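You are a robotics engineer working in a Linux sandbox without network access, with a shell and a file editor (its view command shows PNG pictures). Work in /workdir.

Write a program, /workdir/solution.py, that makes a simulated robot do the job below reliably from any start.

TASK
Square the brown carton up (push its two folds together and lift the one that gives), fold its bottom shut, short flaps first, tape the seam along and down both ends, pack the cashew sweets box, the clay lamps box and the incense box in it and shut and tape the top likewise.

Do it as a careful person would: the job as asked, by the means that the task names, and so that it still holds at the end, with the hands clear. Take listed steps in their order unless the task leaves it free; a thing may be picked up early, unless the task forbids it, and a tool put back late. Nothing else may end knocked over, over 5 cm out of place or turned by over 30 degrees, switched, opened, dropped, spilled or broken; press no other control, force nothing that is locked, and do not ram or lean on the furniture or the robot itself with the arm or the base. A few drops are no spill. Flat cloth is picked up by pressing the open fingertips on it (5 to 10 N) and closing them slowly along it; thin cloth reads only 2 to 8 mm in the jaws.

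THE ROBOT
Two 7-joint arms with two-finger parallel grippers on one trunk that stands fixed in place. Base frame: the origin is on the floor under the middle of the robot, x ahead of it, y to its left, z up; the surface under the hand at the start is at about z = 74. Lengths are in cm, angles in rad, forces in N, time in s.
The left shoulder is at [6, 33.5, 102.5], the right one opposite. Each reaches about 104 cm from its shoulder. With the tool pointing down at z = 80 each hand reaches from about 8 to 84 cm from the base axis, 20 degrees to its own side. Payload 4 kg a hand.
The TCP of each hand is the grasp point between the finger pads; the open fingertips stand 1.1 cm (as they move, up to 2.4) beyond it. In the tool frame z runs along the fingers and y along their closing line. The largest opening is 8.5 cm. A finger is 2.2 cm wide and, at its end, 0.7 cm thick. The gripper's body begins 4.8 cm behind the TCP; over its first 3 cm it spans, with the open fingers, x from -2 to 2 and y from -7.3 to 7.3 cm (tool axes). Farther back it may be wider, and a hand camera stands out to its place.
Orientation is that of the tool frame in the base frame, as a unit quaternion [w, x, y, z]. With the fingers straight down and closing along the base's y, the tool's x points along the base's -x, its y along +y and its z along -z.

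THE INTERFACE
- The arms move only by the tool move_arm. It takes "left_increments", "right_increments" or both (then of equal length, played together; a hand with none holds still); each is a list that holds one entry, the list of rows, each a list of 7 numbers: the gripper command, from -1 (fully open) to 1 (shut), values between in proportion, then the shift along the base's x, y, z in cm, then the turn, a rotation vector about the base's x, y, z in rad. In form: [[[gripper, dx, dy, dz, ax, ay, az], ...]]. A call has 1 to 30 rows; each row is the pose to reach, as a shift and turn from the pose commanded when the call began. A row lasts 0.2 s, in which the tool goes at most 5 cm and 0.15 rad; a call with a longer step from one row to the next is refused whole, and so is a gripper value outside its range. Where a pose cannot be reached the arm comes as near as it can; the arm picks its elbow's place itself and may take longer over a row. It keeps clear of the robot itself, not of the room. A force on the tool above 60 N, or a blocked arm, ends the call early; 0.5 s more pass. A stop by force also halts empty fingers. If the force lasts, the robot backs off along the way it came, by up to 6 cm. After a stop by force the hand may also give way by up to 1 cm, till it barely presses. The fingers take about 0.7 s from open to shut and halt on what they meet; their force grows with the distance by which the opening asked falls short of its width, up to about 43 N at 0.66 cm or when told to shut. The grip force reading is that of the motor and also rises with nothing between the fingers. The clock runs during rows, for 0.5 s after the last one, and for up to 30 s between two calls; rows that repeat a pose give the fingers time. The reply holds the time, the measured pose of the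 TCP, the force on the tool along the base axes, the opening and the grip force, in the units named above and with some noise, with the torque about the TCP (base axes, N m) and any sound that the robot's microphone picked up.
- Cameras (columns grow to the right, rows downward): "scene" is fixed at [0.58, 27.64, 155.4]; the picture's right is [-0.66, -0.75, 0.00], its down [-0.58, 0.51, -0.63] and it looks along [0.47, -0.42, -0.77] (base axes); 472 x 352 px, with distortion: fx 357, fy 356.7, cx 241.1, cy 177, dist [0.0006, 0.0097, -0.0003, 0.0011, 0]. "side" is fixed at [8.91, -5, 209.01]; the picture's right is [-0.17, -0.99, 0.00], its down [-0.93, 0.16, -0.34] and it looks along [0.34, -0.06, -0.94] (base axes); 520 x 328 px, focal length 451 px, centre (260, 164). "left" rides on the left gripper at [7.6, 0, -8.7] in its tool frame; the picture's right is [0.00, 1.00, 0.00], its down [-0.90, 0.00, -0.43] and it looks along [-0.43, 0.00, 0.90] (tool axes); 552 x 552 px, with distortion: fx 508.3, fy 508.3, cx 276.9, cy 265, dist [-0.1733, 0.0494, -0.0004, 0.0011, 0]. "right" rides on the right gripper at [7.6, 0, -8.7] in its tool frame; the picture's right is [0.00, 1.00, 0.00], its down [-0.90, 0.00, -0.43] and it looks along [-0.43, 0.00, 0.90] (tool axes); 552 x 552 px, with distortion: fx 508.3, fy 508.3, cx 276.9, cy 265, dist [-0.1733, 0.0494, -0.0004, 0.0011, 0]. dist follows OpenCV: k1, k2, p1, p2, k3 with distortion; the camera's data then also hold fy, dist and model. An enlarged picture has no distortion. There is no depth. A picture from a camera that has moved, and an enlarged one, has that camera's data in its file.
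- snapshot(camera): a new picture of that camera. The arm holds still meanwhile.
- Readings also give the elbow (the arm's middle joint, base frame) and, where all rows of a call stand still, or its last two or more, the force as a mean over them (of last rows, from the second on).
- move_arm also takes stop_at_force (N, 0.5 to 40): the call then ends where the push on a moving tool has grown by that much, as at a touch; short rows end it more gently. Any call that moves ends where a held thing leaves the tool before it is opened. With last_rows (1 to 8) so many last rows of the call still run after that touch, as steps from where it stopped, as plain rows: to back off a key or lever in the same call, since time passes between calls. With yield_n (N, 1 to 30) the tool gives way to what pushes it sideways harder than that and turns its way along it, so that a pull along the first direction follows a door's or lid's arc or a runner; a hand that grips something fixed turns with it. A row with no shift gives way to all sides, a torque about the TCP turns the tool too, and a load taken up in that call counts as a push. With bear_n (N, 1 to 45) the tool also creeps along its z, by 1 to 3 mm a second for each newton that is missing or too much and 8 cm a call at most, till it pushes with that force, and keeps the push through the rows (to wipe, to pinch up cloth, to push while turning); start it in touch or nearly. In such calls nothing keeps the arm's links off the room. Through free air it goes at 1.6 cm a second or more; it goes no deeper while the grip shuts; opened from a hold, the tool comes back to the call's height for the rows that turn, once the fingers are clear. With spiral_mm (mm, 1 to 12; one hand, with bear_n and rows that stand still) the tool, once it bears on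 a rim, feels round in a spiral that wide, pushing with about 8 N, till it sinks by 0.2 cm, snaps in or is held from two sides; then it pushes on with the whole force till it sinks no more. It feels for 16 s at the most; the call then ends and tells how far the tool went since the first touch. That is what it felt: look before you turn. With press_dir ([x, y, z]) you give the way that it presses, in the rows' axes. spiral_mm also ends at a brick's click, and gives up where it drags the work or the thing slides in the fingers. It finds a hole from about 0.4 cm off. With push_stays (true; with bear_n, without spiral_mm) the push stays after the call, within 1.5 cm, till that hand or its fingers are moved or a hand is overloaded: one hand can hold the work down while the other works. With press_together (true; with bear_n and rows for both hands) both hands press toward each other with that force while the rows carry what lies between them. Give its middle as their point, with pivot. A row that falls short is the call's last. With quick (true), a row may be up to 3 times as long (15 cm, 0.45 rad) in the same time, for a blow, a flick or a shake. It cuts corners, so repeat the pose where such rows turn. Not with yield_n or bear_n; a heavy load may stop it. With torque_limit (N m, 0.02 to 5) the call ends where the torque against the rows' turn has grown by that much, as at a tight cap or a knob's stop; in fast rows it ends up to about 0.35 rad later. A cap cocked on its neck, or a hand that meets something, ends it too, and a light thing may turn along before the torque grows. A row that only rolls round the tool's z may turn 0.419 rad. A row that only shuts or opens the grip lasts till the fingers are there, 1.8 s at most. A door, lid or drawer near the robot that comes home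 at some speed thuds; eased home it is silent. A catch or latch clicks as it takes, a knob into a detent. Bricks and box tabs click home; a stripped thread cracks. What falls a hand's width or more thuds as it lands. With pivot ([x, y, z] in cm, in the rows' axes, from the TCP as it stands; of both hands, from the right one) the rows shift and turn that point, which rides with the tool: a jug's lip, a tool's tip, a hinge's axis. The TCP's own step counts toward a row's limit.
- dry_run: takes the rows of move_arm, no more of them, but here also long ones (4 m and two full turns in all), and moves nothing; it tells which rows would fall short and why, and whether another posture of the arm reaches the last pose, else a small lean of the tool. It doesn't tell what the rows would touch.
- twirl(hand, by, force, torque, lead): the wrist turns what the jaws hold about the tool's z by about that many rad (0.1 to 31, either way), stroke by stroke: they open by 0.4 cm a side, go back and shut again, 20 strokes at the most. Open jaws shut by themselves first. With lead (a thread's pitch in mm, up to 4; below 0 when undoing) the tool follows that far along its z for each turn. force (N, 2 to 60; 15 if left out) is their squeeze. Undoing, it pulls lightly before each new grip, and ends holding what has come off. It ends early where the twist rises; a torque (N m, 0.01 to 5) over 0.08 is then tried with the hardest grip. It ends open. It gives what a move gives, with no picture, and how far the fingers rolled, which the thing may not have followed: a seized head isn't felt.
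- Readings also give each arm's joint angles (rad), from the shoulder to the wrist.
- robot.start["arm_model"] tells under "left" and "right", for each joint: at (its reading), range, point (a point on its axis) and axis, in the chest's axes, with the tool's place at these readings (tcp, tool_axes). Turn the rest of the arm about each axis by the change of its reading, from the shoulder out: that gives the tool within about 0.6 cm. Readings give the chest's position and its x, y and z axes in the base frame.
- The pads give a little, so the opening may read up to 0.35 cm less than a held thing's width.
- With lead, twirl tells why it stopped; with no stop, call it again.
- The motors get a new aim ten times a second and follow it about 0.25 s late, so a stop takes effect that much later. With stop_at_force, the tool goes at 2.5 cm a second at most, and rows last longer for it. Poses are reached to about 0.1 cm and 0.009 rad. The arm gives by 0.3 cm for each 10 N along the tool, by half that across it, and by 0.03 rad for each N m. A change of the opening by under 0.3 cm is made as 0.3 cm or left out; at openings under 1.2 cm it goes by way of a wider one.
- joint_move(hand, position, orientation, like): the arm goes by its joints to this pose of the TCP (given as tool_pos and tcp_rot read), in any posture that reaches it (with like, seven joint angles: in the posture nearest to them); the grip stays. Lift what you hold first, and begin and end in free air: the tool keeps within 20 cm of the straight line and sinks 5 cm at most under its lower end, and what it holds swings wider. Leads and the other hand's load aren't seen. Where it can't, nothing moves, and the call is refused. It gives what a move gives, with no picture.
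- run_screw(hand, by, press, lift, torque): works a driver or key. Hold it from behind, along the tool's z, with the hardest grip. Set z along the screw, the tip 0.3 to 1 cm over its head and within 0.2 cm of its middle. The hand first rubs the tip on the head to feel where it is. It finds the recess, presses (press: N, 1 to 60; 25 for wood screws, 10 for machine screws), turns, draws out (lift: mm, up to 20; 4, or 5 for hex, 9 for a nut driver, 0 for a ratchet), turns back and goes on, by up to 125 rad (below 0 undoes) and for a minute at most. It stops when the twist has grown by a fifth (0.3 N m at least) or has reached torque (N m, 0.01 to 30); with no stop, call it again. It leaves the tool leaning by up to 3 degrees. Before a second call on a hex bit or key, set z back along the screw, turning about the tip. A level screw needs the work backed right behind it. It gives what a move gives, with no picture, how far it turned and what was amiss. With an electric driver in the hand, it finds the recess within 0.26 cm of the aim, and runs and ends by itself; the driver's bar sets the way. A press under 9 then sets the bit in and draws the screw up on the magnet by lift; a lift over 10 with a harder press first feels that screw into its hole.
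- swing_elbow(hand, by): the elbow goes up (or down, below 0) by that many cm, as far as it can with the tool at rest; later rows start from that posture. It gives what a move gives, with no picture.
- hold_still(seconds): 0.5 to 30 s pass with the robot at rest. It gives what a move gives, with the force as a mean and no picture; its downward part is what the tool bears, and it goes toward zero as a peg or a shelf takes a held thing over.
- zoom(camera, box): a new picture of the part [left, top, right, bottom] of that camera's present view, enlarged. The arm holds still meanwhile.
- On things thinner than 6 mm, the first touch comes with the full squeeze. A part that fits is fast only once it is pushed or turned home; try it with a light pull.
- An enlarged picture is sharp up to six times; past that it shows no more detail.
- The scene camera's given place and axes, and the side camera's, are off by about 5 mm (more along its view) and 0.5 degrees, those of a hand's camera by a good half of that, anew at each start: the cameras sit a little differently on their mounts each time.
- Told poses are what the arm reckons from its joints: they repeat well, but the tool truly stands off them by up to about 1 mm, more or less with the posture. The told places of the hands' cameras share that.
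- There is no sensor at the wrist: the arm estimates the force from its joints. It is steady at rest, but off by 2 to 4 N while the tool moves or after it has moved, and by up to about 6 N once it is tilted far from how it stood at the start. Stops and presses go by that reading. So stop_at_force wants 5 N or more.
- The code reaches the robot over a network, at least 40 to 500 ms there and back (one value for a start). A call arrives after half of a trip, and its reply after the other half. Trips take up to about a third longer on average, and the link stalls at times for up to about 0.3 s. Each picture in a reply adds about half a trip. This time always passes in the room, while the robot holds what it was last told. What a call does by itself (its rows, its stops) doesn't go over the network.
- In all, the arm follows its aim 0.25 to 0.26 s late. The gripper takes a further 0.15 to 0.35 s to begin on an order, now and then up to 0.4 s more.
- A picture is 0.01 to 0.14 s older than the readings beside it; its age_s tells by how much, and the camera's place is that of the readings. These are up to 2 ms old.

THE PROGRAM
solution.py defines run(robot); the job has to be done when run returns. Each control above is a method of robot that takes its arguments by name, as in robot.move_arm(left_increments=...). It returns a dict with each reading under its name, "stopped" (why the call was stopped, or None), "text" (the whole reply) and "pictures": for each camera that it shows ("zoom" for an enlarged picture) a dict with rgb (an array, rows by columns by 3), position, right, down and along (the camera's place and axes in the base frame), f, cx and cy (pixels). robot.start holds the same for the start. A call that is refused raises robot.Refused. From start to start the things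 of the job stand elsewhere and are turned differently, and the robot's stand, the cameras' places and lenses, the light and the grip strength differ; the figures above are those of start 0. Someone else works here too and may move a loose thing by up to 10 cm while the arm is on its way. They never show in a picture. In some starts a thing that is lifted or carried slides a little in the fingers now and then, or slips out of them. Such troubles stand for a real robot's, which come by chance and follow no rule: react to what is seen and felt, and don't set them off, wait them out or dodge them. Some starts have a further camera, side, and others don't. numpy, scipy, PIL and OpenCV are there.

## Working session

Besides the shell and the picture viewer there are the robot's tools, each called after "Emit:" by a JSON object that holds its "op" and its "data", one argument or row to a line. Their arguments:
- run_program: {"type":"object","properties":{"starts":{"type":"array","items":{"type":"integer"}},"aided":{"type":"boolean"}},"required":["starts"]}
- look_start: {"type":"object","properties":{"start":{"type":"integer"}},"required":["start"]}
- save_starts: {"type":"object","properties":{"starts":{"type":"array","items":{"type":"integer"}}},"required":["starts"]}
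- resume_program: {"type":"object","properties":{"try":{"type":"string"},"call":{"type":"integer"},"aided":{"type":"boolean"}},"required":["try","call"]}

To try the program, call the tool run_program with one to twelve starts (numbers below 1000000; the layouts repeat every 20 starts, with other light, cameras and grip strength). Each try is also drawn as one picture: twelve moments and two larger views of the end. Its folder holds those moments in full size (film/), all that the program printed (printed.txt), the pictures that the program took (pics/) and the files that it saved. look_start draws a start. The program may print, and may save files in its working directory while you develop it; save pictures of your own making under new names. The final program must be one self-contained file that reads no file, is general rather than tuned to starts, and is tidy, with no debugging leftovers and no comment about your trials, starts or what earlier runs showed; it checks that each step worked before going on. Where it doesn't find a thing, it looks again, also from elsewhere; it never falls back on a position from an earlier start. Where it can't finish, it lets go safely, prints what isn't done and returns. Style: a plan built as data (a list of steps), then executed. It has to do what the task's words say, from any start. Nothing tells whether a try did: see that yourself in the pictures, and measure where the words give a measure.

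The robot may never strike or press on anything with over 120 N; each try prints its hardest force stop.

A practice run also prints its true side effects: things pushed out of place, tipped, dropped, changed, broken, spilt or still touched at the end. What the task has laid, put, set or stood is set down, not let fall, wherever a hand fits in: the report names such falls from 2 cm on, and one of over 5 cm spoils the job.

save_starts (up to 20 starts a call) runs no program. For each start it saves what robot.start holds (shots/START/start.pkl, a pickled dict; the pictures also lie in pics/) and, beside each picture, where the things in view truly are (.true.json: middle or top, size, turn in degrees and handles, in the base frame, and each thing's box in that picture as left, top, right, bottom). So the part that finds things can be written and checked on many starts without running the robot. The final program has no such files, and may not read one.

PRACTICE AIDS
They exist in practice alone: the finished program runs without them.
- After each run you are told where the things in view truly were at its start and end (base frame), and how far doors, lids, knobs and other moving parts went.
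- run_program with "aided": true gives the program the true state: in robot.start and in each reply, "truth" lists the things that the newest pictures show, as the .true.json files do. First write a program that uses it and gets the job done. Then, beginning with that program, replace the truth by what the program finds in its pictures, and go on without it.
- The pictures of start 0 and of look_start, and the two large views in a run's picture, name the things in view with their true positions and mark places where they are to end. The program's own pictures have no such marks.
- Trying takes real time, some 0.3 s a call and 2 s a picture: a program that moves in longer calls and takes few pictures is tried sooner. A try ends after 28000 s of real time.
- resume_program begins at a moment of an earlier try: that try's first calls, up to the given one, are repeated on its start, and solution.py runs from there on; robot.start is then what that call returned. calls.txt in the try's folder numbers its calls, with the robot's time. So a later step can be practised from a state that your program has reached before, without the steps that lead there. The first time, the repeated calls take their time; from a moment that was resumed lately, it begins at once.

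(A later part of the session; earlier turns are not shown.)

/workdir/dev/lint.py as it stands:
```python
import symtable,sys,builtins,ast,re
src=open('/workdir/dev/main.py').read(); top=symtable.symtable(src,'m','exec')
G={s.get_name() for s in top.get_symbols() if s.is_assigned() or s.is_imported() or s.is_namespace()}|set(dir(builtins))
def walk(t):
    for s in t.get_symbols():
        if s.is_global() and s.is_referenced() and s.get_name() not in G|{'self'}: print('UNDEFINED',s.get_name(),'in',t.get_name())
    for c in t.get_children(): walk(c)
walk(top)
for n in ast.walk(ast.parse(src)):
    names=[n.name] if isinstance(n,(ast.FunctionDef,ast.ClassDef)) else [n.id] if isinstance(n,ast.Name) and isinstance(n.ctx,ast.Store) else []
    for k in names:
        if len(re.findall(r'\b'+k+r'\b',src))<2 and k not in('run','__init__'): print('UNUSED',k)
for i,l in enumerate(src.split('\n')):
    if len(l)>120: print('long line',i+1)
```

```bash
cd /workdir; ls dev dev/src; wc -l dev/src/*.py; cat dev/go.sh; ls runs | tail -5
```

```text
dev:
__pycache__
c1.py
cal.py
cam.py
e1.py
e10.py
e11.py
e12.py
e2.py
e3.py
e4.py
e5.py
e6.py
e7.py
e8.py
e9.py
ed.py
go.sh
k1.py
k2.py
kin.py
lay.py
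lbox.sh
lg.sh
lg2.sh
lgun.sh
lib.py
lint.py
lq.sh
lz.sh
main.py
mk.sh
mock.py
mont.py
off.py
p_box.py
p_drop.py
src
t1.py
t2.py
t3.py
tp.py
wrap.py
x1.py

dev/src:
a_base.py
b_vision.py
c_arms.py
d_job.py
e_boxes.py
f_carton.py
g_tape.py
h_plan.py
  253 dev/src/a_base.py
  192 dev/src/b_vision.py
  203 dev/src/c_arms.py
  184 dev/src/d_job.py
  301 dev/src/e_boxes.py
  216 dev/src/f_carton.py
  278 dev/src/g_tape.py
   89 dev/src/h_plan.py
 1716 total
#!/bin/bash
# usage: go.sh "python settings" [extra files]
cd /workdir; cat dev/src/[a-h]_*.py > dev/main.py
S="$1"; shift
{ cat dev/main.py dev/wrap.py "$@"; echo "$S"; echo "if TRIES: PLAN = [replace(s, tries=TRIES) for s in PLAN]"; } > solution.py; python3 -m py_compile solution.py
python3 dev/lint.py
053_start27
054_start27
055_start27
056_start25
057_start25
```

```bash
cd /workdir; cat dev/src/e_boxes.py
```

```text
# ---------------------------------------------------------------- the boxes

EASY_REACH = 33.5, 66.0
GRIP_BEHIND = 2.1     # a box is held so far behind its middle that hand and camera fit between the flaps
LAST_SLOT = 4.6       # so far from the carton's middle the open hand still fits between the short flaps
LEANS = (0, 15, -15, 30, -30, 45)
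HAND_OUTLINE = np.array([(10.3, 2.2, 0), (10.3, -2.2, 0), (-4.5, 0, 0), *block((-2, 2), (-7.1, 7.1), [0])])
CARRY_HEIGHT, OVER_FLAPS = 4.6, UPRIGHT.top + FLAP + 2.5
FLOOR, CEILING = 2 * CARD, UPRIGHT.top - 2.5 * CARD
LEAST_FEATURES = 20


def strain(aim):
    """By how much the left wrist is too near its shoulder or too far from it; below zero when it is neither."""
    distance = np.linalg.norm(to_wrist("left", aim))
    return max(EASY_REACH[0] - distance, distance - EASY_REACH[1])


def box_hold(size, lean=0.0):
    """The left hand in a box's frame, with its fingers open round it."""
    _, width, height = size
    axes, tip = rot(Y, -lean) @ DOWN, vec(-GRIP_BEHIND, 0, max(1.0, height - 2.3))
    return Aim(tip - finger_length(width + 1.8) * axes[:, 2], axes, width + 1.8)


def box_grip(box, lean=0.0):
    return box.place.holding(box_hold(box.size, lean))


def box_look(box, lean):
    """The aim, a little above the grip, from which the left hand's camera sees all of a box."""
    grip = box_grip(box, lean).opened(OPEN)
    return grip.shifted(grip.axes @ vec(6, 0, -14))


def is_handy(job, name, box):
    """Whether a box is clear of the work and of the other boxes, and within easy reach."""
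    (near, right), (far, _) = box.corners().min(0), box.corners().max(0)
    in_the_way = right < job.site.y + 27 and near < job.site.x + 17 and far > job.site.x - 17
    crowded = any(box.nears(other, 3.0) for key, other in job.boxes.items() if key != name)
    return strain(box_grip(box)) < 0 and right > job.site.y + 19 and not in_the_way and not crowded


def free_place(job, name):
    """The nearest place where a box would be handy, with room to spare."""
    box = job.boxes[name]
    roomy = (box.size[0] + 2.5, box.size[1] + 2.5, box.size[2])
    places = [Place(*values) for values in product(np.arange(job.near_edge, 70, 1.5),
                                                   np.arange(job.site.y + 20, job.left_edge, 1.5), (0, -90))]
    for place in sorted(places, key=box.place.distance):
        corners = Box(place, roomy).corners()
        on_table = corners[:, 0].min() > job.near_edge and corners[:, 1].max() < job.left_edge - 1
        if on_table and strain(box_grip(Box(place, roomy))) < -2 and is_handy(job, name, Box(place, roomy)):
            return place
    return None


def easiest_lean(aim_for, box):
    return min(LEANS, key=lambda lean: max(2, strain(aim_for(box, lean))))


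def hand_room(job, name):
    """Whether the open fingers fit between a box and its neighbours, and the hand beside the upright carton."""
    box = job.boxes[name]
    fingers, hand = (Box(Place(*box.place.world(ahead * X)[:2], box.place.turn), (length, width, 0))
                     for ahead, length, width in ((-GRIP_BEHIND, 2.2, box.size[1] + 4.4), (2.5, 19, 16)))
    if job.posture and hand.nears(Box(job.carton, (2 * FLANK, 2 * END, 0)), 1.0):
        return False
    return not any(fingers.nears(other, 0.3) for key, other in job.boxes.items() if key != name)


def drag_clear(job, name):
    """Draw a box to a free place under the fingertips, with the hand leaning away from the carton."""
    arms, start, goal = job.arms, replace(job.boxes[name].place, turn=0), free_place(job, name)
    if not goal:
        raise Trouble(f"there is no free place for the {name}")
    ahead, left, _ = job.carton.local(start.origin)
    axes = rot(Z, -45 * np.sign(ahead) if job.posture and left < END + 1 else 0) @ outward(1, 28)
    arms.move(left=[start.aim(height * Z, axes) for height in (28, 9)])
    if arms.touch(6.0, left=-7.8 * Z):
        arms.shift(SLOW, left=-0.2 * Z)
        arms.shift(STEADY / 2, left=goal.origin - start.origin)
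    arms.shift(FAST, left=20 * Z)


def look_closely(job, name):
    """Bring the left hand above a box and see just where it lies, with room to grip it."""
    arms = job.arms
    for _ in range(5):
        box = job.boxes[name]
        if not hand_room(job, name):
            drag_clear(job, name)
            job.see_boxes(job.boxes)
            continue
        aim = box_look(box, easiest_lean(box_look, box))
        arms.move(left=[aim.shifted(np.clip(arms.aims["left"].at[2] - aim.at[2], 0, 12) * Z), aim])
        if not job.find_box(name, [job.view("left")]):
            job.see_boxes(job.boxes)
        elif job.boxes[name].place.distance(box.place) < 2 and abs(job.boxes[name].place.turn - box.place.turn) < 20:
            return job.boxes[name]
    raise Trouble(f"the {name} is not where it was seen")


def take_box(job, name):
    box = look_closely(job, name)
    return grip_box(job, name, box, box_hold(box.size, easiest_lean(box_grip, box)), 3.5)


def inner_hold(job, name):
    """A hold on a box in the carton for which the hand fits between the walls, if there is one."""
    box = job.packed[name]
    for further_back in np.arange(0, 1.8, 0.2):
        hold = box_hold(box.size).shifted(-further_back * X)
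        outline = job.carton.local(box.place.world(hold.at + HAND_OUTLINE))
        if (abs(outline[:, :2]) < (FLANK - CARD / 2, END - CARD / 2)).all():
            return hold
    return None


def retake_box(job, name):
    """Grip a box that has fallen into the carton; if that fails, it stays as it lies."""
    job.settled.add(name)
    marks = grip_box(job, name, job.packed[name], inner_hold(job, name), OVER_FLAPS)
    job.settled.remove(name)
    job.boxes[name] = job.packed.pop(name)
    return marks


def grip_box(job, name, box, hold, drop):
    """Come down on a box and grip it; gives the features of the print on its top, with their places in its frame."""
    arms, grip, hold = job.arms, box.place.holding(hold), hold.opened(box.size[1] - 0.5)
    arms.move(left=[grip.shifted((drop + 2.5) * Z), grip.shifted(drop * Z)])
    if arms.touch(left=-drop * Z) and arms.aims["left"].at[2] > grip.at[2] + 0.8:
        raise Trouble(f"the fingers met something above the {name}")
    view = job.view("left")
    values, match = best_fit([view], name, standing([box_block(box.size)]), [astuple(box.place)], (0.5, 0.5, 3))
    if match < 0.4 or Place(*values).distance(box.place) > 1.0:
        raise Trouble(f"the {name} is not between the fingers")
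    arms.grip("left", hold.opening)
    if arms.pose("left").opening < hold.opening + 0.08:
        arms.grip("left", grip.opening)
        raise Trouble(f"the fingers missed the {name}")
    arms.holding["left"], job.holds["left"] = name, hold
    pixels, looks = view.features()
    points = box.place.local(view.on_level(pixels, box.size[2]))
    on_top = (abs(points[:, :2]) < np.divide(box.size[:2], 2) - 0.3).all(1)
    return points[on_top], looks[on_top]


def see_held_box(job, points, looks):
    """Measure by the features of its print how a box has slid in the fingers; a blank face tells nothing."""
    pose, hold, view = job.arms.pose("left"), job.holds["left"], job.view("left")
    pixels, seen = view.features()
    if min(len(looks), len(seen)) < LEAST_FEATURES:
        return
    old, new = np.transpose([(pair.queryIdx, pair.trainIdx)
                             for pair in cv2.BFMatcher(crossCheck=True).match(looks, seen)])

    def misses(slide):
        return (view.pixels(pose.carried(points[old], hold.slid(*slide))) - pixels[new]).ravel()

    slide = np.zeros(5)
    for slack in (30, 8, 2):
        slide = least_squares(misses, slide, loss="cauchy", f_scale=slack).x
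    if (abs(misses(slide)).reshape(-1, 2) < 3).all(1).sum() > LEAST_FEATURES:
        job.holds["left"] = hold.slid(*slide * (1, 0, 1, 1, 0))


def set_down(job, hand, drop, opening):
    """Lower what a hand holds till it stands, and let go of it."""
    arms = job.arms
    arms.touch(6.0, **{hand: -drop * Z})
    arms.holding[hand] = None
    arms.grip(hand, opening)


def put_box(job):
    """Carry the held box level to a free place on the table, or else to where it lay, and leave it there."""
    arms, name = job.arms, job.arms.holding["left"]
    place = free_place(job, name) or job.boxes[name].place
    here, there = arms.aims["left"], place.holding(job.holds["left"])
    level = max(here.at[2], there.at[2] + CARRY_HEIGHT)
    arms.move(STEADY, left=[aim.shifted((level - aim.at[2]) * Z) for aim in (here, there)] + [there.shifted(3 * Z)])
    set_down(job, "left", 3.4, there.opening + 2.3)
    job.boxes[name] = replace(job.boxes[name], place=place)
    arms.shift(FAST, left=8 * Z)


def back_off(job):
    """Draw both hands up, clear of the work, and put a held box down."""
    arms = job.arms
    arms.move(STEADY, **{hand: [aim.raised(CLEAR_HEIGHT)] for hand, aim in arms.aims.items()})
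    if arms.holding["left"]:
        put_box(job)


def park_right_hand(job):
    job.arms.travel(right=overlook(job.site, -1, 34))


def clear_site(job):
    """Move the boxes that are in the way, or hard to get at, to free places on the left."""
    park_right_hand(job)
    for _ in BOXES:
        names = [name for name, box in job.boxes.items() if not is_handy(job, name, box) and free_place(job, name)]
        if names:
            name = max(names, key=lambda name: (hand_room(job, name), job.boxes[name].place.y))
            take_box(job, name)
            put_box(job)


def site_is_clear(job):
    job.see_boxes(BOXES)
    return all(is_handy(job, name, box) for name, box in job.boxes.items())


def berth(job, name, slot):
    """The place across the carton's floor nearest a slot, or else one on a packed box, and the most height there."""
    def across(y):
        return Place(*job.carton.world(np.clip(y, -LAST_SLOT, LAST_SLOT) * Y)[:2], job.carton.turn)

    length, width, height = job.boxes[name].size
    for y in sorted(np.linspace(-LAST_SLOT, LAST_SLOT, 47), key=lambda y: abs(y - slot)):
        if not any(Box(across(y), (length, width, 0)).nears(other, 1.6) for other in job.packed.values()):
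            return across(y), FLOOR + 1.6
    middles = [job.carton.local(other.place.origin)[1] for other in job.packed.values()]
    return across(min(middles, key=abs)), CEILING - height


def pack(job, name, slot):
    """Set a box down in the carton, if there is room so far left of its middle."""
    arms = job.arms
    park_right_hand(job)
    marks = retake_box(job, name) if name in job.packed else take_box(job, name)
    if abs(lean_of(job.holds["left"])) > 1:
        put_box(job)
        marks = take_box(job, name)
    (goal, highest), hold = berth(job, name, slot), job.holds["left"]
    there, play = goal.holding(hold), FLANK - 0.6 - job.boxes[name].size[0] / 2
    arms.move(STEADY, left=[aim.shifted(OVER_FLAPS * Z) for aim in (arms.aims["left"], there)])
    see_held_box(job, *marks)
    along, _, sag = job.holds["left"].at - hold.at
    if abs(along) > play or abs(lean_of(job.holds["left"])) > 12:
        raise Trouble(f"the {name} has slid in the fingers")
    arms.touch(6.0, left=-OVER_FLAPS * Z)
    if arms.aims["left"].at[2] > there.at[2] + sag + highest:
        raise Trouble(f"the {name} does not go down into the carton")
    job.settled.add(name)
    arms.holding["left"] = None
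    arms.grip("left", hold.opening + 1.4)
    arms.shift(STEADY, left=OVER_FLAPS * Z)


def lean_of(hold):
    return np.degrees(np.arcsin(hold.axes[0, 2]))


def see_contents(job):
    views = job.views_from(left=above(job.carton, 50))
    if not job.find_carton(views, [(UPRIGHT, UNFOLDED)]):
        job.see_carton()
        views = job.views_from(left=above(job.carton, 50))
    for name, box in {**job.boxes, **job.packed}.items():
        for x, y, turn in list(views[0].blobs(name, FLOOR + box.size[2], 10, 1.5))[:1]:
            if (abs(job.carton.local(Place(x, y).origin)[:2]) < (FLANK - 1, END - 1)).all():
                job.packed[name] = replace(box, place=Place(x, y, wrapped(turn, 180)))
                job.boxes.pop(name, None)


def is_packed(job, name):
    """Whether a box lies in the carton, and has been set down there if the hand can get at it."""
    see_contents(job)
    if name not in job.packed:
        job.see_boxes(job.boxes)
    return name in job.packed and (name in job.settled or not inner_hold(job, name))


def stroke_aside(job, name):
    """Where along the carton a push begins and ends that makes room beside a box; None if there is no more to gain."""
    right, *_, left = sorted(job.carton.local(job.packed[name].footprint())[:, 1])
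    return (left + 2.1, left - right + 1.6 - END) if left < -0.6 and right > 1.6 - END else None


def slide_aside(job, name):
    """Push a packed box to the right end of the carton, where the open hand would not fit."""
    arms, stroke = job.arms, stroke_aside(job, name)
    if stroke:
        start, end = (job.carton.aim(vec(0, y, FLOOR + 1.4), outward(1, 0), 4.0) for y in stroke)
        arms.move(left=[start.shifted(21 * Z)] * 3)
        arms.move(STEADY, left=[start.shifted(5 * Z)])
        if arms.touch(8.0, left=-5 * Z):
            raise Trouble(f"the fingers do not go down beside the {name}")
        arms.move(SLOW, left=[end, end.shifted(unit(start.at - end.at))])
        arms.shift(STEADY, left=21 * Z)


def is_aside(job, name):
    see_contents(job)
    return not stroke_aside(job, name)
```

```bash
cd /workdir; cat dev/src/h_plan.py dev/wrap.py dev/p_box.py; cat dev/src/d_job.py
```

```text
# ---------------------------------------------------------------- the plan

@dataclass(frozen=True)
class Step:
    name: str
    act: Callable
    worked: Callable
    tries: int = 3
    back: int = 0    # how many steps to go back when the tries are used up
    retreat: Callable = back_off


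def shutting(end, posture):
    return [
        Step(f"fold the {end} flaps, short ones first", fold_flaps, flaps_are_folded),
        Step(f"turn the {end} seam to the tape gun", partial(swivel, to_tape=True), is_ready_to_tape),
        Step(f"take the tape gun for the {end}", take_gun, holds_gun, tries=5),
        Step(f"tape the {end} seam", tape_seam, seam_is_taped, tries=1, back=1, retreat=withdraw_gun),
        Step(f"put the tape gun back after the {end}", return_gun, gun_is_back, tries=5),
        Step(f"turn the taped {end} straight", partial(swivel, to_tape=False),
             partial(rests, state=(posture, CLOSED))),
        Step(f"check the ends of the {end} tape", see_tape_ends, ends_are_taped, tries=1, back=5),
    ]


def tumbling(name, posture, way):
    return Step(name, partial(tumble, posture=posture, way=way), partial(rests, state=(posture, UNFOLDED)))


def packing(name, slot):
    return Step(f"pack the {name}", partial(pack, name=name, slot=slot), partial(is_packed, name=name), tries=5)


MOST_SETBACKS = 2
PLAN = [
    Step("find the things", survey, lambda job: job.tape_site is not None),
    Step("clear the work site", clear_site, site_is_clear, tries=6),
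    Step("lay the flat carton straight", lay_straight, lies_straight, tries=4),
    Step("square the carton up", square_up, is_square, tries=1, back=1),
    tumbling("stand it bottom up", BOTTOM_UP, 1),
    *shutting("bottom", BOTTOM_UP),
    tumbling("lay it on its side", ON_ITS_SIDE, -1),
    tumbling("stand it upright", UPRIGHT, -1),
    packing("cashew sweets box", -4.2),
    Step("slide it aside", partial(slide_aside, name="cashew sweets box"), partial(is_aside, name="cashew sweets box")),
    packing("clay lamps box", 4.6),
    packing("incense box", -1.8),
    *shutting("top", UPRIGHT),
]


def attempt(job, step, action):
    """Run an action; gives its result and whether it went without trouble."""
    try:
        return action(job), True
    except (Trouble, job.robot.Refused) as trouble:
        print(f"{step.name}: {trouble}")
        return False, False


def carry_out(job, step):
    for _ in range(step.tries):
        if not attempt(job, step, step.act)[1]:
            attempt(job, step, step.retreat)
        if attempt(job, step, step.worked)[0]:
            return True
    return False


def give_up(job, steps):
    if job.arms.holding["right"]:
        attempt(job, steps[0], return_gun)
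    attempt(job, steps[0], back_off)
    print("Not done: " + "; ".join(step.name for step in steps))


def run(robot):
    job, number, setbacks = Job(robot), 0, Counter()
    while number < len(PLAN):
        step = PLAN[number]
        if carry_out(job, step):
            number += 1
        elif step.back and setbacks[number] < MOST_SETBACKS:
            setbacks[number] += 1
            number -= step.back
        else:
            give_up(job, PLAN[number:])
            return
    print("The carton is packed and taped.")


# ================================================================ development wrapper
import pickle, glob, traceback, sys
np.set_printoptions(precision=2, suppress=True, linewidth=250)
_log = None
def LOG(*a):
    global _log
    _log = _log or open('log.txt', 'w')
    print(*a, file=_log, flush=True)

def _ab(n): return ''.join(w[0] for w in n.replace('brown carton ', '').split())
def _v(a): return '(' + ','.join(f'{x:.1f}' for x in a) + ')'
def _i(a): return '(' + ','.join(f'{x:.0f}' for x in a) + ')'

class Proxy:
    def __init__(s, robot, n):
        s.robot, s.n, s.start, s.Refused, s.truth, s.seen = robot, n, robot.start, robot.Refused, {}, []
        s.job = None; s.rel = {}; s.note(robot.start); s.clock = 0; s.film = False
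    def note(s, r):
        s.seen = [t['name'] for t in r.get('truth', [])]
        for t in r.get('truth', []):
            n = t['name']; old = s.truth.get(n); s.truth[n] = t
            if s.job and (n in BOXES or 'gun' in n) and 'left_tool_pos' in r:
                h = [h for h in SIDES if s.job.arms.holding[h] and s.job.arms.holding[h] in n]
                if h:
                    R = Rotation.from_quat(np.roll(r[h[0] + '_tcp_rot'], -1)).as_matrix()
                    rel = (np.array(t['centre']) - r[h[0] + '_tool_pos']) @ R
                    if n not in s.rel or np.linalg.norm(rel - s.rel[n]) > 0.35: LOG('   HELD', _ab(n), _v(rel), t.get('tilt')); s.rel[n] = rel
                else:
                    if n not in s.rel and old and np.linalg.norm(np.subtract(t['centre'], old['centre'])) > 0.5: LOG('   MOVED', _ab(n), _v(old['centre']), _v(t['centre']), t['yaw'], t.get('tilt'))
                    s.rel.pop(n, None)
    def state(s):
        T = s.truth
        out = ' '.join(f"{_ab(n)}={T[n]['now']:g}" for n in sorted(s.seen) if 'now' in T[n] and abs(T[n]['now']) > 1 and 'back wall' not in n and 'right wall' not in n)
        if 'brown carton' in s.seen:
            c = T['brown carton']; out += f" C{_v(c['centre'])}{c['yaw']:g},{c['tilt']:g}"
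        return out
    def __getattr__(s, name):
        def call(**kw):
            f = sys._getframe(1); who = []
            while f:
                if f.f_code.co_name not in ('_play', 'move', 'move_both', 'shift', 'grip', 'call', 'touch', '<listcomp>', '<lambda>'):
                    who.append(f'{f.f_code.co_name}:{f.f_lineno}')
                f = f.f_back
            who = who[0].replace('_rows_with_elbow_up', 'elbow')
            try:
                r = getattr(s.robot, name)(**kw)
            except s.Refused as e:
                LOG('   REFUSED', name, who, e); raise
            s.n += 1; s.note(r)
            if 'left_tool_pos' in r:
                s.clock = r['clock']
                hs = [h for h in SIDES if h + '_increments' in kw or kw.get('hand') == h or np.linalg.norm(r[h + '_contact_force']) > 6]
                line = ' '.join(f"{h[0].upper()}{_v(r[h+'_tool_pos'])}F{_i(r[h+'_contact_force'])}w{r[h+'_width']:.1f}" for h in hs)
                warn = f" e{_i(r[kw['hand']+'_elbow'])}" if name == 'swing_elbow' else ''
                for h in SIDES:
                    q = r[h + '_joint angles']
                    if abs(q[5]) > 1.97 or abs(q[6]) > 2.9 or q[3] < 0.35 or q[3] > 2.45 or abs(r[h+'_elbow'][1]) > 52: warn += f" ?{h[0]}q{_v(q)}e{_i(r[h+'_elbow'])}"
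                std = ('stops so far', 'hardest press', 'clock', 'left_', 'right_', 'chest', 'left joints allow', 'right joints allow')
                ex = [l.replace('the force on the tool changed by as much as was asked', 'TOUCH').split('; the commanded')[0] for l in r['text'].split('\n') if l and not l.startswith(std) and not (name == 'swing_elbow' and 'out of reach' in l)]
                LOG(f"{s.n} {r['clock']:.0f}s {who} {line} | {s.state()}{warn}", *(['!', *ex] if ex else []))
                if s.film and name == 'move_arm': s.shot()
            elif who.split(':')[0] != 'shot':
                LOG(f"{s.n} pic {kw.get('camera')}")
            return r
        return call
    def shot(s):
        s.snapshot(camera='scene')

def _watch(name, report):
    plain = getattr(Job, name)
    def watched(job, *a, **k):
        r = plain(job, *a, **k)
        try: LOG('   seen', name, report(job, job.robot.truth, r, *a))
        except KeyError: pass
        return r
    setattr(Job, name, watched)

def _p(p): return f'({p.x:.1f},{p.y:.1f},{p.turn:.1f})'
def _err(p, t, per=360): return '' if t is None else f" err({p.x-t['centre'][0]:.2f},{p.y-t['centre'][1]:.2f},{wrapped(p.turn-t['yaw'],per):.1f})"
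def _flat(T):
    c = T.get('brown carton')
    return c and {'centre': Place(*c['centre'][:2], c['yaw']).world([8.5, 0, 0]), 'yaw': c['yaw'] + 90}
_watch('see_flat_carton', lambda j, T, r: _p(j.carton) + _err(j.carton, _flat(T)))
_shg, _shb = see_held_gun, see_held_box
def see_held_gun(j):
    r = _shg(j); LOG('   seen held gun', r, _v(j.holds['right'].at), f"{lean_of(j.holds['right']):.1f}"); return r
def see_held_box(j, p, l):
    h = j.holds['left']; _shb(j, p, l)
    LOG('   seen held box', len(p), j.holds['left'] is not h, _v(j.holds['left'].at - h.at), f"{lean_of(j.holds['left']):.1f}")
_watch('find_carton', lambda j, T, r, *a: f'{r} {_p(j.carton)} skew {j.skew:.1f} folds {_i(j.folds)}')
_watch('find_box', lambda j, T, r, n, *a: f'{n} {r} ' + (_p(j.boxes[n].place) + str(j.boxes[n].size) + _err(j.boxes[n].place, T.get(n), 180) if r else ''))
_watch('find_gun', lambda j, T, r, *a: f'{r} ' + (_p(j.gun) + f'{j.gun.roll},{j.gun.pitch}' + _err(j.gun, T.get('red tape gun')) if r else ''))
_best_fit = best_fit
_fits = []
def best_fit(views, name, shape, guesses, spread):
    values, match = _best_fit(views, name, shape, guesses, spread)
    LOG('      fit', name, None if values is None else _v(values), f'{match:.2f}')
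    if values is not None and (name in ('carton', 'tape gun') or len(values) == 4) or match < 0.55:
        ims = []
        for v in views:
            im = (v.rgb * 120).clip(0, 255).astype(np.uint8).copy()
            im[cv2.morphologyEx(v.masks[name], cv2.MORPH_GRADIENT, np.ones((2, 2))) > 0] = (255, 0, 255)
            if values is not None:
                parts = shape(values)
                for p in v.outline(parts)[0] @ v.pixels(np.vstack(parts)): cv2.circle(im, tuple(p.round().astype(int)), 1, (0, 255, 0), -1)
            ims.append(im)
        cv2.imwrite(f'fit_{_fits[0].n:03d}_{_ab(name)}{100*match:.0f}.jpg', np.hstack(ims)[..., ::-1])
    return values, match

_ffg = fit_fallen_gun
def fit_fallen_gun(*a):
    r = _ffg(*a); LOG('      fit fallen', a[1:], r[0], f'{r[1]:.2f}'); return r
_tc = tape_contrast
def tape_contrast(*a):
    r = _tc(*a); LOG('   seen tape', r); return r
_moves = []
_plain_play = Arms._play
def _play(self, rows, **o):
    q0 = {h: self.joints(h) for h in rows[0]}
    n = _plain_play(self, rows, **o)
    for h in rows[0]:
        d = self.pose(h).at - self.aims[h].at
        if not o and np.linalg.norm(d) > 0.45 + np.linalg.norm(self.force(h)) / 12: LOG('   OFF', h, _v(d))
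    if not o:
        _moves.extend((h, q0[h], [(r[h].at, r[h].axes) for r in rows], self.joints(h)) for h in q0)
        pickle.dump(_moves, open('moves.pkl', 'wb'))
    return n
Arms._play = _play

def run(robot):
    first, state, n = 0, None, 0
    if RESUME:
        first, state, n = pickle.load(open(glob.glob(f'/workdir/runs/{RESUME[0]}*/state_{RESUME[1]:03d}.pkl')[0], 'rb'))
    robot = Proxy(robot, n); _fits.append(robot)
    if 'arm_model' not in robot.start:
        first0 = pickle.load(open('/workdir/shots/0/start.pkl', 'rb'))
        robot.start = {**robot.hold_still(seconds=0.5), 'arm_model': first0['arm_model']}
    job = robot.job = Job(robot)
    kinds = {c.__name__: c for c in (Aim, Place, Posture, Box, GunPlace)}
    def pack_(o):
        if type(o) in kinds.values(): return ('@', type(o).__name__, {k: pack_(v) for k, v in o.__dict__.items()})
        return {k: pack_(v) for k, v in o.items()} if isinstance(o, dict) else o
    def unpack_(o):
        if isinstance(o, tuple) and len(o) == 3 and isinstance(o[0], str) and o[0] == '@': return kinds[o[1]](**unpack_(o[2]))
        return {k: unpack_(v) for k, v in o.items()} if isinstance(o, dict) else o
    if state:
        job.__dict__.update(unpack_(state[0])); job.arms.__dict__.update(unpack_(state[1]))
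        if 'packed' not in state[0]:
            for k, name in zip((14, 16, 17), BOXES):
                if first > k: job.packed[name] = job.boxes.pop(name)
    if HOOK: HOOK(job)
    number, setbacks = first - 1, Counter()
    while True:
        number += 1
        if number > min(LAST, len(PLAN) - 1): break
        step = PLAN[number]
        LOG(f'== {number} {step.name}')
        robot.film = number in FILM
        try:
            ok = carry_out(job, step)
        except Exception:
            print(traceback.format_exc()[-900:]); ok = False
        if not ok and step.back and setbacks[number] < MOST_SETBACKS and not TRIES:
            print(f'SETBACK at step {number}'); setbacks[number] += 1; number -= step.back + 1; continue
        if not ok:
            robot.shot()
            print(f'FAILED step {number} {step.name} at call {robot.n}, {robot.clock} s'); return
        pickle.dump((number + 1, (pack_({k: v for k, v in job.__dict__.items() if k not in ('robot', 'arms', 'tape_passes')}),
                                  pack_({k: v for k, v in job.arms.__dict__.items() if k not in ('robot', 'reading', 'chains')})), robot.n),
                    open(f'state_{robot.n:03d}.pkl', 'wb'))
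        if 13 < number < 18: LOG('   packed', *[_ab(n) + _v(job.carton.local(b.place.origin)[:2]) + _err(b.place, robot.truth.get(n), 180) for n, b in job.packed.items()])
        LOG(f'   done {number} at call {robot.n}')
    print(f'done to step {min(LAST, len(PLAN) - 1)}, call {robot.n}, {robot.clock} s')

RESUME, LAST, FILM, HOOK, TRIES = None, 99, (), None, None

_logged_play = Arms._play
def _dropping(self, rows, **o):
    name, job = self.holding['left'], _fits[0].job
    if name and DROPS.get(name[:2]) and 'left' in rows[0] and not o and job.posture:
        ks = [k for k, r in enumerate(rows) if job.carton.local(r['left'].at)[1] < DROPS[name[:2]][0]]
        if ks:
            k = ks[0]; DROPS[name[:2]].pop(0)
            rows = (rows + rows[-1:] * 3)[:k + 3]
            rows = [{**r, 'left': r['left'].opened(r['left'].opening + 1.3)} if i >= k else r for i, r in enumerate(rows)]
            self.holding['left'] = None
            _logged_play(self, rows); LOG('   DROPPED')
            raise Trouble('drop')
    return _logged_play(self, rows, **o)
Arms._play = _dropping
# ---------------------------------------------------------------- what is known of the work

PLACE_SPREAD = (5, 5, 20)
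UNFOLDED, TENTED, CLOSED = (0, 0, 0, 0), (88, 88, 50, 50), (90, 90, 90, 90)
FLAP_SPREADS = {UNFOLDED: (15, 3, 3, 3, 3), TENTED: (2, 20, 20, 12, 12), CLOSED: (2, 1, 1, 1, 1)}
BOX_SPOTS = [Place(52, 16), Place(42, 8), Place(60, 6), Place(50, 28), Place(48, -8)]
GUN_SPOTS = [Place(48, -55), Place(58, -62), Place(40, -62), Place(52, -42)]
CARTON_SPOTS = [Place(48, -20), Place(54, -12), Place(42, -12), Place(50, -28)]


def overlook(place, side, apart=20):
    return looking(vec(56, place.y + side * apart, TABLE + 53), place.origin + 14 * Z)


def above(place, height):
    return looking(place.origin + height * Z, place.origin, place.axes[:, 0])


@dataclass(frozen=True)
class Box:
    place: Place
    size: tuple

    def footprint(self, margin=0.0):
        length, width, _ = self.size
        return self.place.world(box_block((length + 2 * margin, width + 2 * margin, 0)))[[0, 2, 6, 4]]

    def corners(self, margin=0.0):
        return self.footprint(margin)[:, :2]

    def nears(self, other, margin):
        return cv2.intersectConvexConvex(np.float32(self.corners(margin)), np.float32(other.corners()))[0] > 0


class Job:
    """The robot, and what it has seen of the table and the things on it."""

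    def __init__(self, robot):
        self.robot, self.arms, self.cameras = robot, Arms(robot), {}
        self.near_edge = self.left_edge = self.site = self.tape_site = None
        self.carton = self.posture = self.flaps = self.skew = self.folds = None
        self.gun = self.gun_home = self.tape_ends = None
        self.boxes, self.packed, self.holds, self.tape_passes = {}, {}, {}, Counter()
        self.settled = set()    # the boxes that are not to be taken from the carton again

    def view(self, hand):
        picture = self.robot.snapshot(camera=hand)["pictures"][hand]
        if hand not in self.cameras:
            grey = table_colour(picture)
            self.cameras[hand] = grey, mount_error(View(picture, grey, np.zeros(3)), self.arms.pose(hand))
        return View(picture, *self.cameras[hand])

    def views_from(self, **aims):
        self.arms.travel(**aims)
        return [self.view(hand) for hand in aims]

    def carton_views(self):
        """Views of the carton by the free hands: where it was last, then from other spots."""
        hands = [hand for hand in SIDES if not self.arms.holding[hand]]
        for spot in filter(None, [self.carton] + CARTON_SPOTS):
            yield self.views_from(**{hand: overlook(spot, SIDES[hand]) for hand in hands})

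    def see_flat_carton(self):
        for views in self.carton_views():
            guesses = [(x, y, turn + 90) for x, y, turn in views[0].blobs("carton", 1, 300, 1)]
            values, match = best_fit(views, "carton", standing([FLAT_CARTON]), guesses, PLACE_SPREAD)
            if match > 0.7:
                ways_round = [Place(*values[:2], wrapped(values[2] + half)) for half in (0, 180)]
                self.carton = min(ways_round, key=lambda place: slit_brightness(views, place))
                return
        raise Trouble("the flat carton is not to be seen")

    def find_carton(self, views, states):
        """Look for the squared carton in these views, in one of these states of its posture and flaps."""
        fits = {}
        for posture, flaps in states:
            spots = [(self.carton.x, self.carton.y)]
            spots += [blob[:2] for blob in views[0].blobs("carton", 1.3 * posture.waist, 200, 1)]
            guesses = [(*spot, self.carton.turn, 0, *flaps) for spot in spots]
            fits[posture, flaps] = best_fit(views, "carton", posture.shape, guesses, PLACE_SPREAD + FLAP_SPREADS[flaps])
        state = max(fits, key=lambda state: fits[state][1])
        values, match = fits[state]
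        if match > 0.6:
            self.carton, self.skew, self.folds = Place(*values[:3]), values[3], values[4:]
            self.posture, self.flaps = state
        return match > 0.6

    def see_carton(self, *states):
        """Find the squared carton in its last state or one of these; gives the views that show it."""
        for views in self.carton_views():
            if self.find_carton(views, {*states, (self.posture, self.flaps)} - {(None, None)}):
                return views
        raise Trouble("the carton does not rest as it should")

    def find_box(self, name, views):
        """Look for a box on the table in these views, lying flat or on its long side."""
        length, width, height = BOXES[name]
        guesses = list(views[0].blobs(name, height / 2, 12, 1.5))
        guesses += [astuple(self.boxes[name].place)] if name in self.boxes else []
        fits = [(size, *best_fit(views, name, standing([box_block(size)]), guesses, PLACE_SPREAD))
                for size in ((length, width, height), (length, height, width))]
        size, values, match = max(fits, key=lambda found: found[2] + 0.15 * (found[0][1] == width))
        if match > 0.55:
            self.boxes[name] = Box(Place(*values[:2], wrapped(values[2] + 20, 180) - 20), size)
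        return match > 0.55

    def see_boxes(self, names):
        missing = set(names)
        for spot in BOX_SPOTS:
            views = self.views_from(left=above(spot, 62))
            missing = {name for name in missing if not self.find_box(name, views)}
            if not missing:
                return views[0]
        raise Trouble(f"not to be seen: {', '.join(sorted(missing))}")

    def find_gun(self, views):
        guesses = [(x, y, turn + half) for x, y, turn in views[0].blobs("tape gun", 5, 25, 4) for half in (0, 180)]
        fits = {(0, 0): best_fit(views, "tape gun", standing([GUN_HUB, GUN_HANDLE]), guesses, PLACE_SPREAD)}
        if fits[0, 0][1] < 0.8:
            fits.update({fall: fit_fallen_gun(views, *fall) for fall in GUN_FALLS})
        last = astuple(self.gun)[3:] if self.gun else None
        rest = max(fits, key=lambda rest: fits[rest][1] + 0.08 * (rest == last))
        values, match = fits[rest]
        if match > 0.6:
            self.gun = GunPlace(*values[:2], wrapped(values[2]), *rest)
        return match > 0.6

    def gun_views(self):
        """Views of the table's right part, each followed by a closer one of what is red in it."""
        for spot in GUN_SPOTS:
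            views = self.views_from(right=above(spot, 56))
            yield views
            for blob in list(views[0].blobs("tape gun", 3, 10, 4))[:1]:
                yield self.views_from(right=looking(Place(*blob).origin + vec(0, 15, 48), Place(*blob).origin))

    def see_gun(self):
        for views in self.gun_views():
            if self.find_gun(views):
                return views[0]
        raise Trouble("the tape gun is not to be seen")


def fit_fallen_gun(views, roll, pitch):
    """Fit those coloured parts of the gun that its side plate leaves bare; each of them has to show."""
    def shape(values):
        return [GunPlace(*values, roll, pitch).world(part) for part in parts]

    view, colour = views[0], "tape gun and roll"
    parts = GUN_UNDERSIDE if roll == 180 else [GUN_HANDLE, GUN_ROLL, GUN_TAPE, GUN_NOSE]
    handle = GunPlace(0, 0, 0, roll, pitch).world(parts[0].mean(0))
    fits = [(None, 0.0)]
    for (x, y, turn), half in product(view.blobs("tape gun", handle[2] - TABLE, 15, 0), (0, 180)):
        guess = (*Place(x, y, turn + half).world(-handle)[:2], turn + half)
        values, match = fit(views, colour, shape, guess, PLACE_SPREAD)
        shares = [sample(view.masks[colour], view.pixels((part + part.mean(0)) / 2)).mean() for part in shape(values)]
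        if min(shares) > 0.4:
            fits.append((values, match))
    return max(fits, key=lambda result: result[1])


def slit_brightness(views, place):
    """How bright the flat carton is where the slits between its upper flaps should be."""
    grid = block(np.r_[-12:-6:0.5, 6:12:0.5], FOLD - END_WALL + np.arange(-1, 1.1, 0.1), [1.0]).reshape(24, -1, 3)
    return sum(sample(view.rgb[..., 0], view.pixels(place.world(grid))).min(1).mean() for view in views)


def survey(job):
    """Find the things and the table's edges, and choose where to work."""
    arms, ways = job.arms, {}
    for (hand, side), first in zip(SIDES.items(), (above(BOX_SPOTS[0], 62), above(GUN_SPOTS[0], 56))):
        chain = arms.chains[hand]
        unwound = chain.posture(chain.zero * (1, 1, 1, 1, 1, 1, 0.5))[2]
        ways[hand] = [Aim(vec(45, side * 30, TABLE + 40), unwound, OPEN), first]
    arms.move(**ways)
    view = job.see_boxes(BOXES)
    leftmost = max(box.corners()[:, 1].max() for box in job.boxes.values())
    job.left_edge = leftmost + first_edge(view, vec(view.eye[0] + 8, leftmost, TABLE), Y, 30)
    view = job.see_gun()
    job.near_edge = job.gun.x - first_edge(view, vec(job.gun.x, view.eye[1], TABLE), -X, 40)
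    job.see_flat_carton()
    job.site = Place(np.clip(45, job.near_edge + 13, job.near_edge + 20), max(-10, job.gun.y + 43))
    job.tape_site = Place(np.clip(47, job.near_edge + 11, job.near_edge + 25), max(-18, job.gun.y + 28), -55)
```

```bash
cd /workdir; dev/go.sh ""; time python3 dev/mock.py 2>&1 | tail -40
```

```text
raise_elbow:539 Rflip-0.30@13x6 Rj7-0.10@2x1 Lj7-0.10@17x4 Lj135-0.33@2x1 Lflip-0.01@14x3 Rnear-0.01@12x1
carton_views:709 LJM-1.00@5x3
see_boxes:758 LJM-1.00@2x1
set_down:1004 Rflip-0.04@17x1
put_box:1018 Lflip-0.11@2x1
tumble:1250 Rj6-0.02@5x3
tumble:1253 Rj6-0.06@5x3
fold_flaps:1305 arms-0.04@15x20
close_on_handle:1418 Rj7-0.35@12x7 Rnear-0.01@12x1
close_on_handle:1419 Rj7-0.29@14x8
grasp_gun:1489 Rflip-0.44@12x3
take_gun:1508 RJM-1.00@12x3
return_gun:1524 Rflip-0.06@12x1 Rj7-0.14@19x2
return_gun:1527 Rj135-0.06@12x2
gun_is_back:1533 RJM-1.00@1x8 Rj135-0.03@13x3
tape_seam:1563 Rj6-0.10@19x15 arms-1.90@19x10
tape_seam:1580 gun-0.74@5x3
tape_seam:1587 Lflip-0.07@14x3
real	0m43.502s
user	1m18.121s
sys	0m0.184s
```

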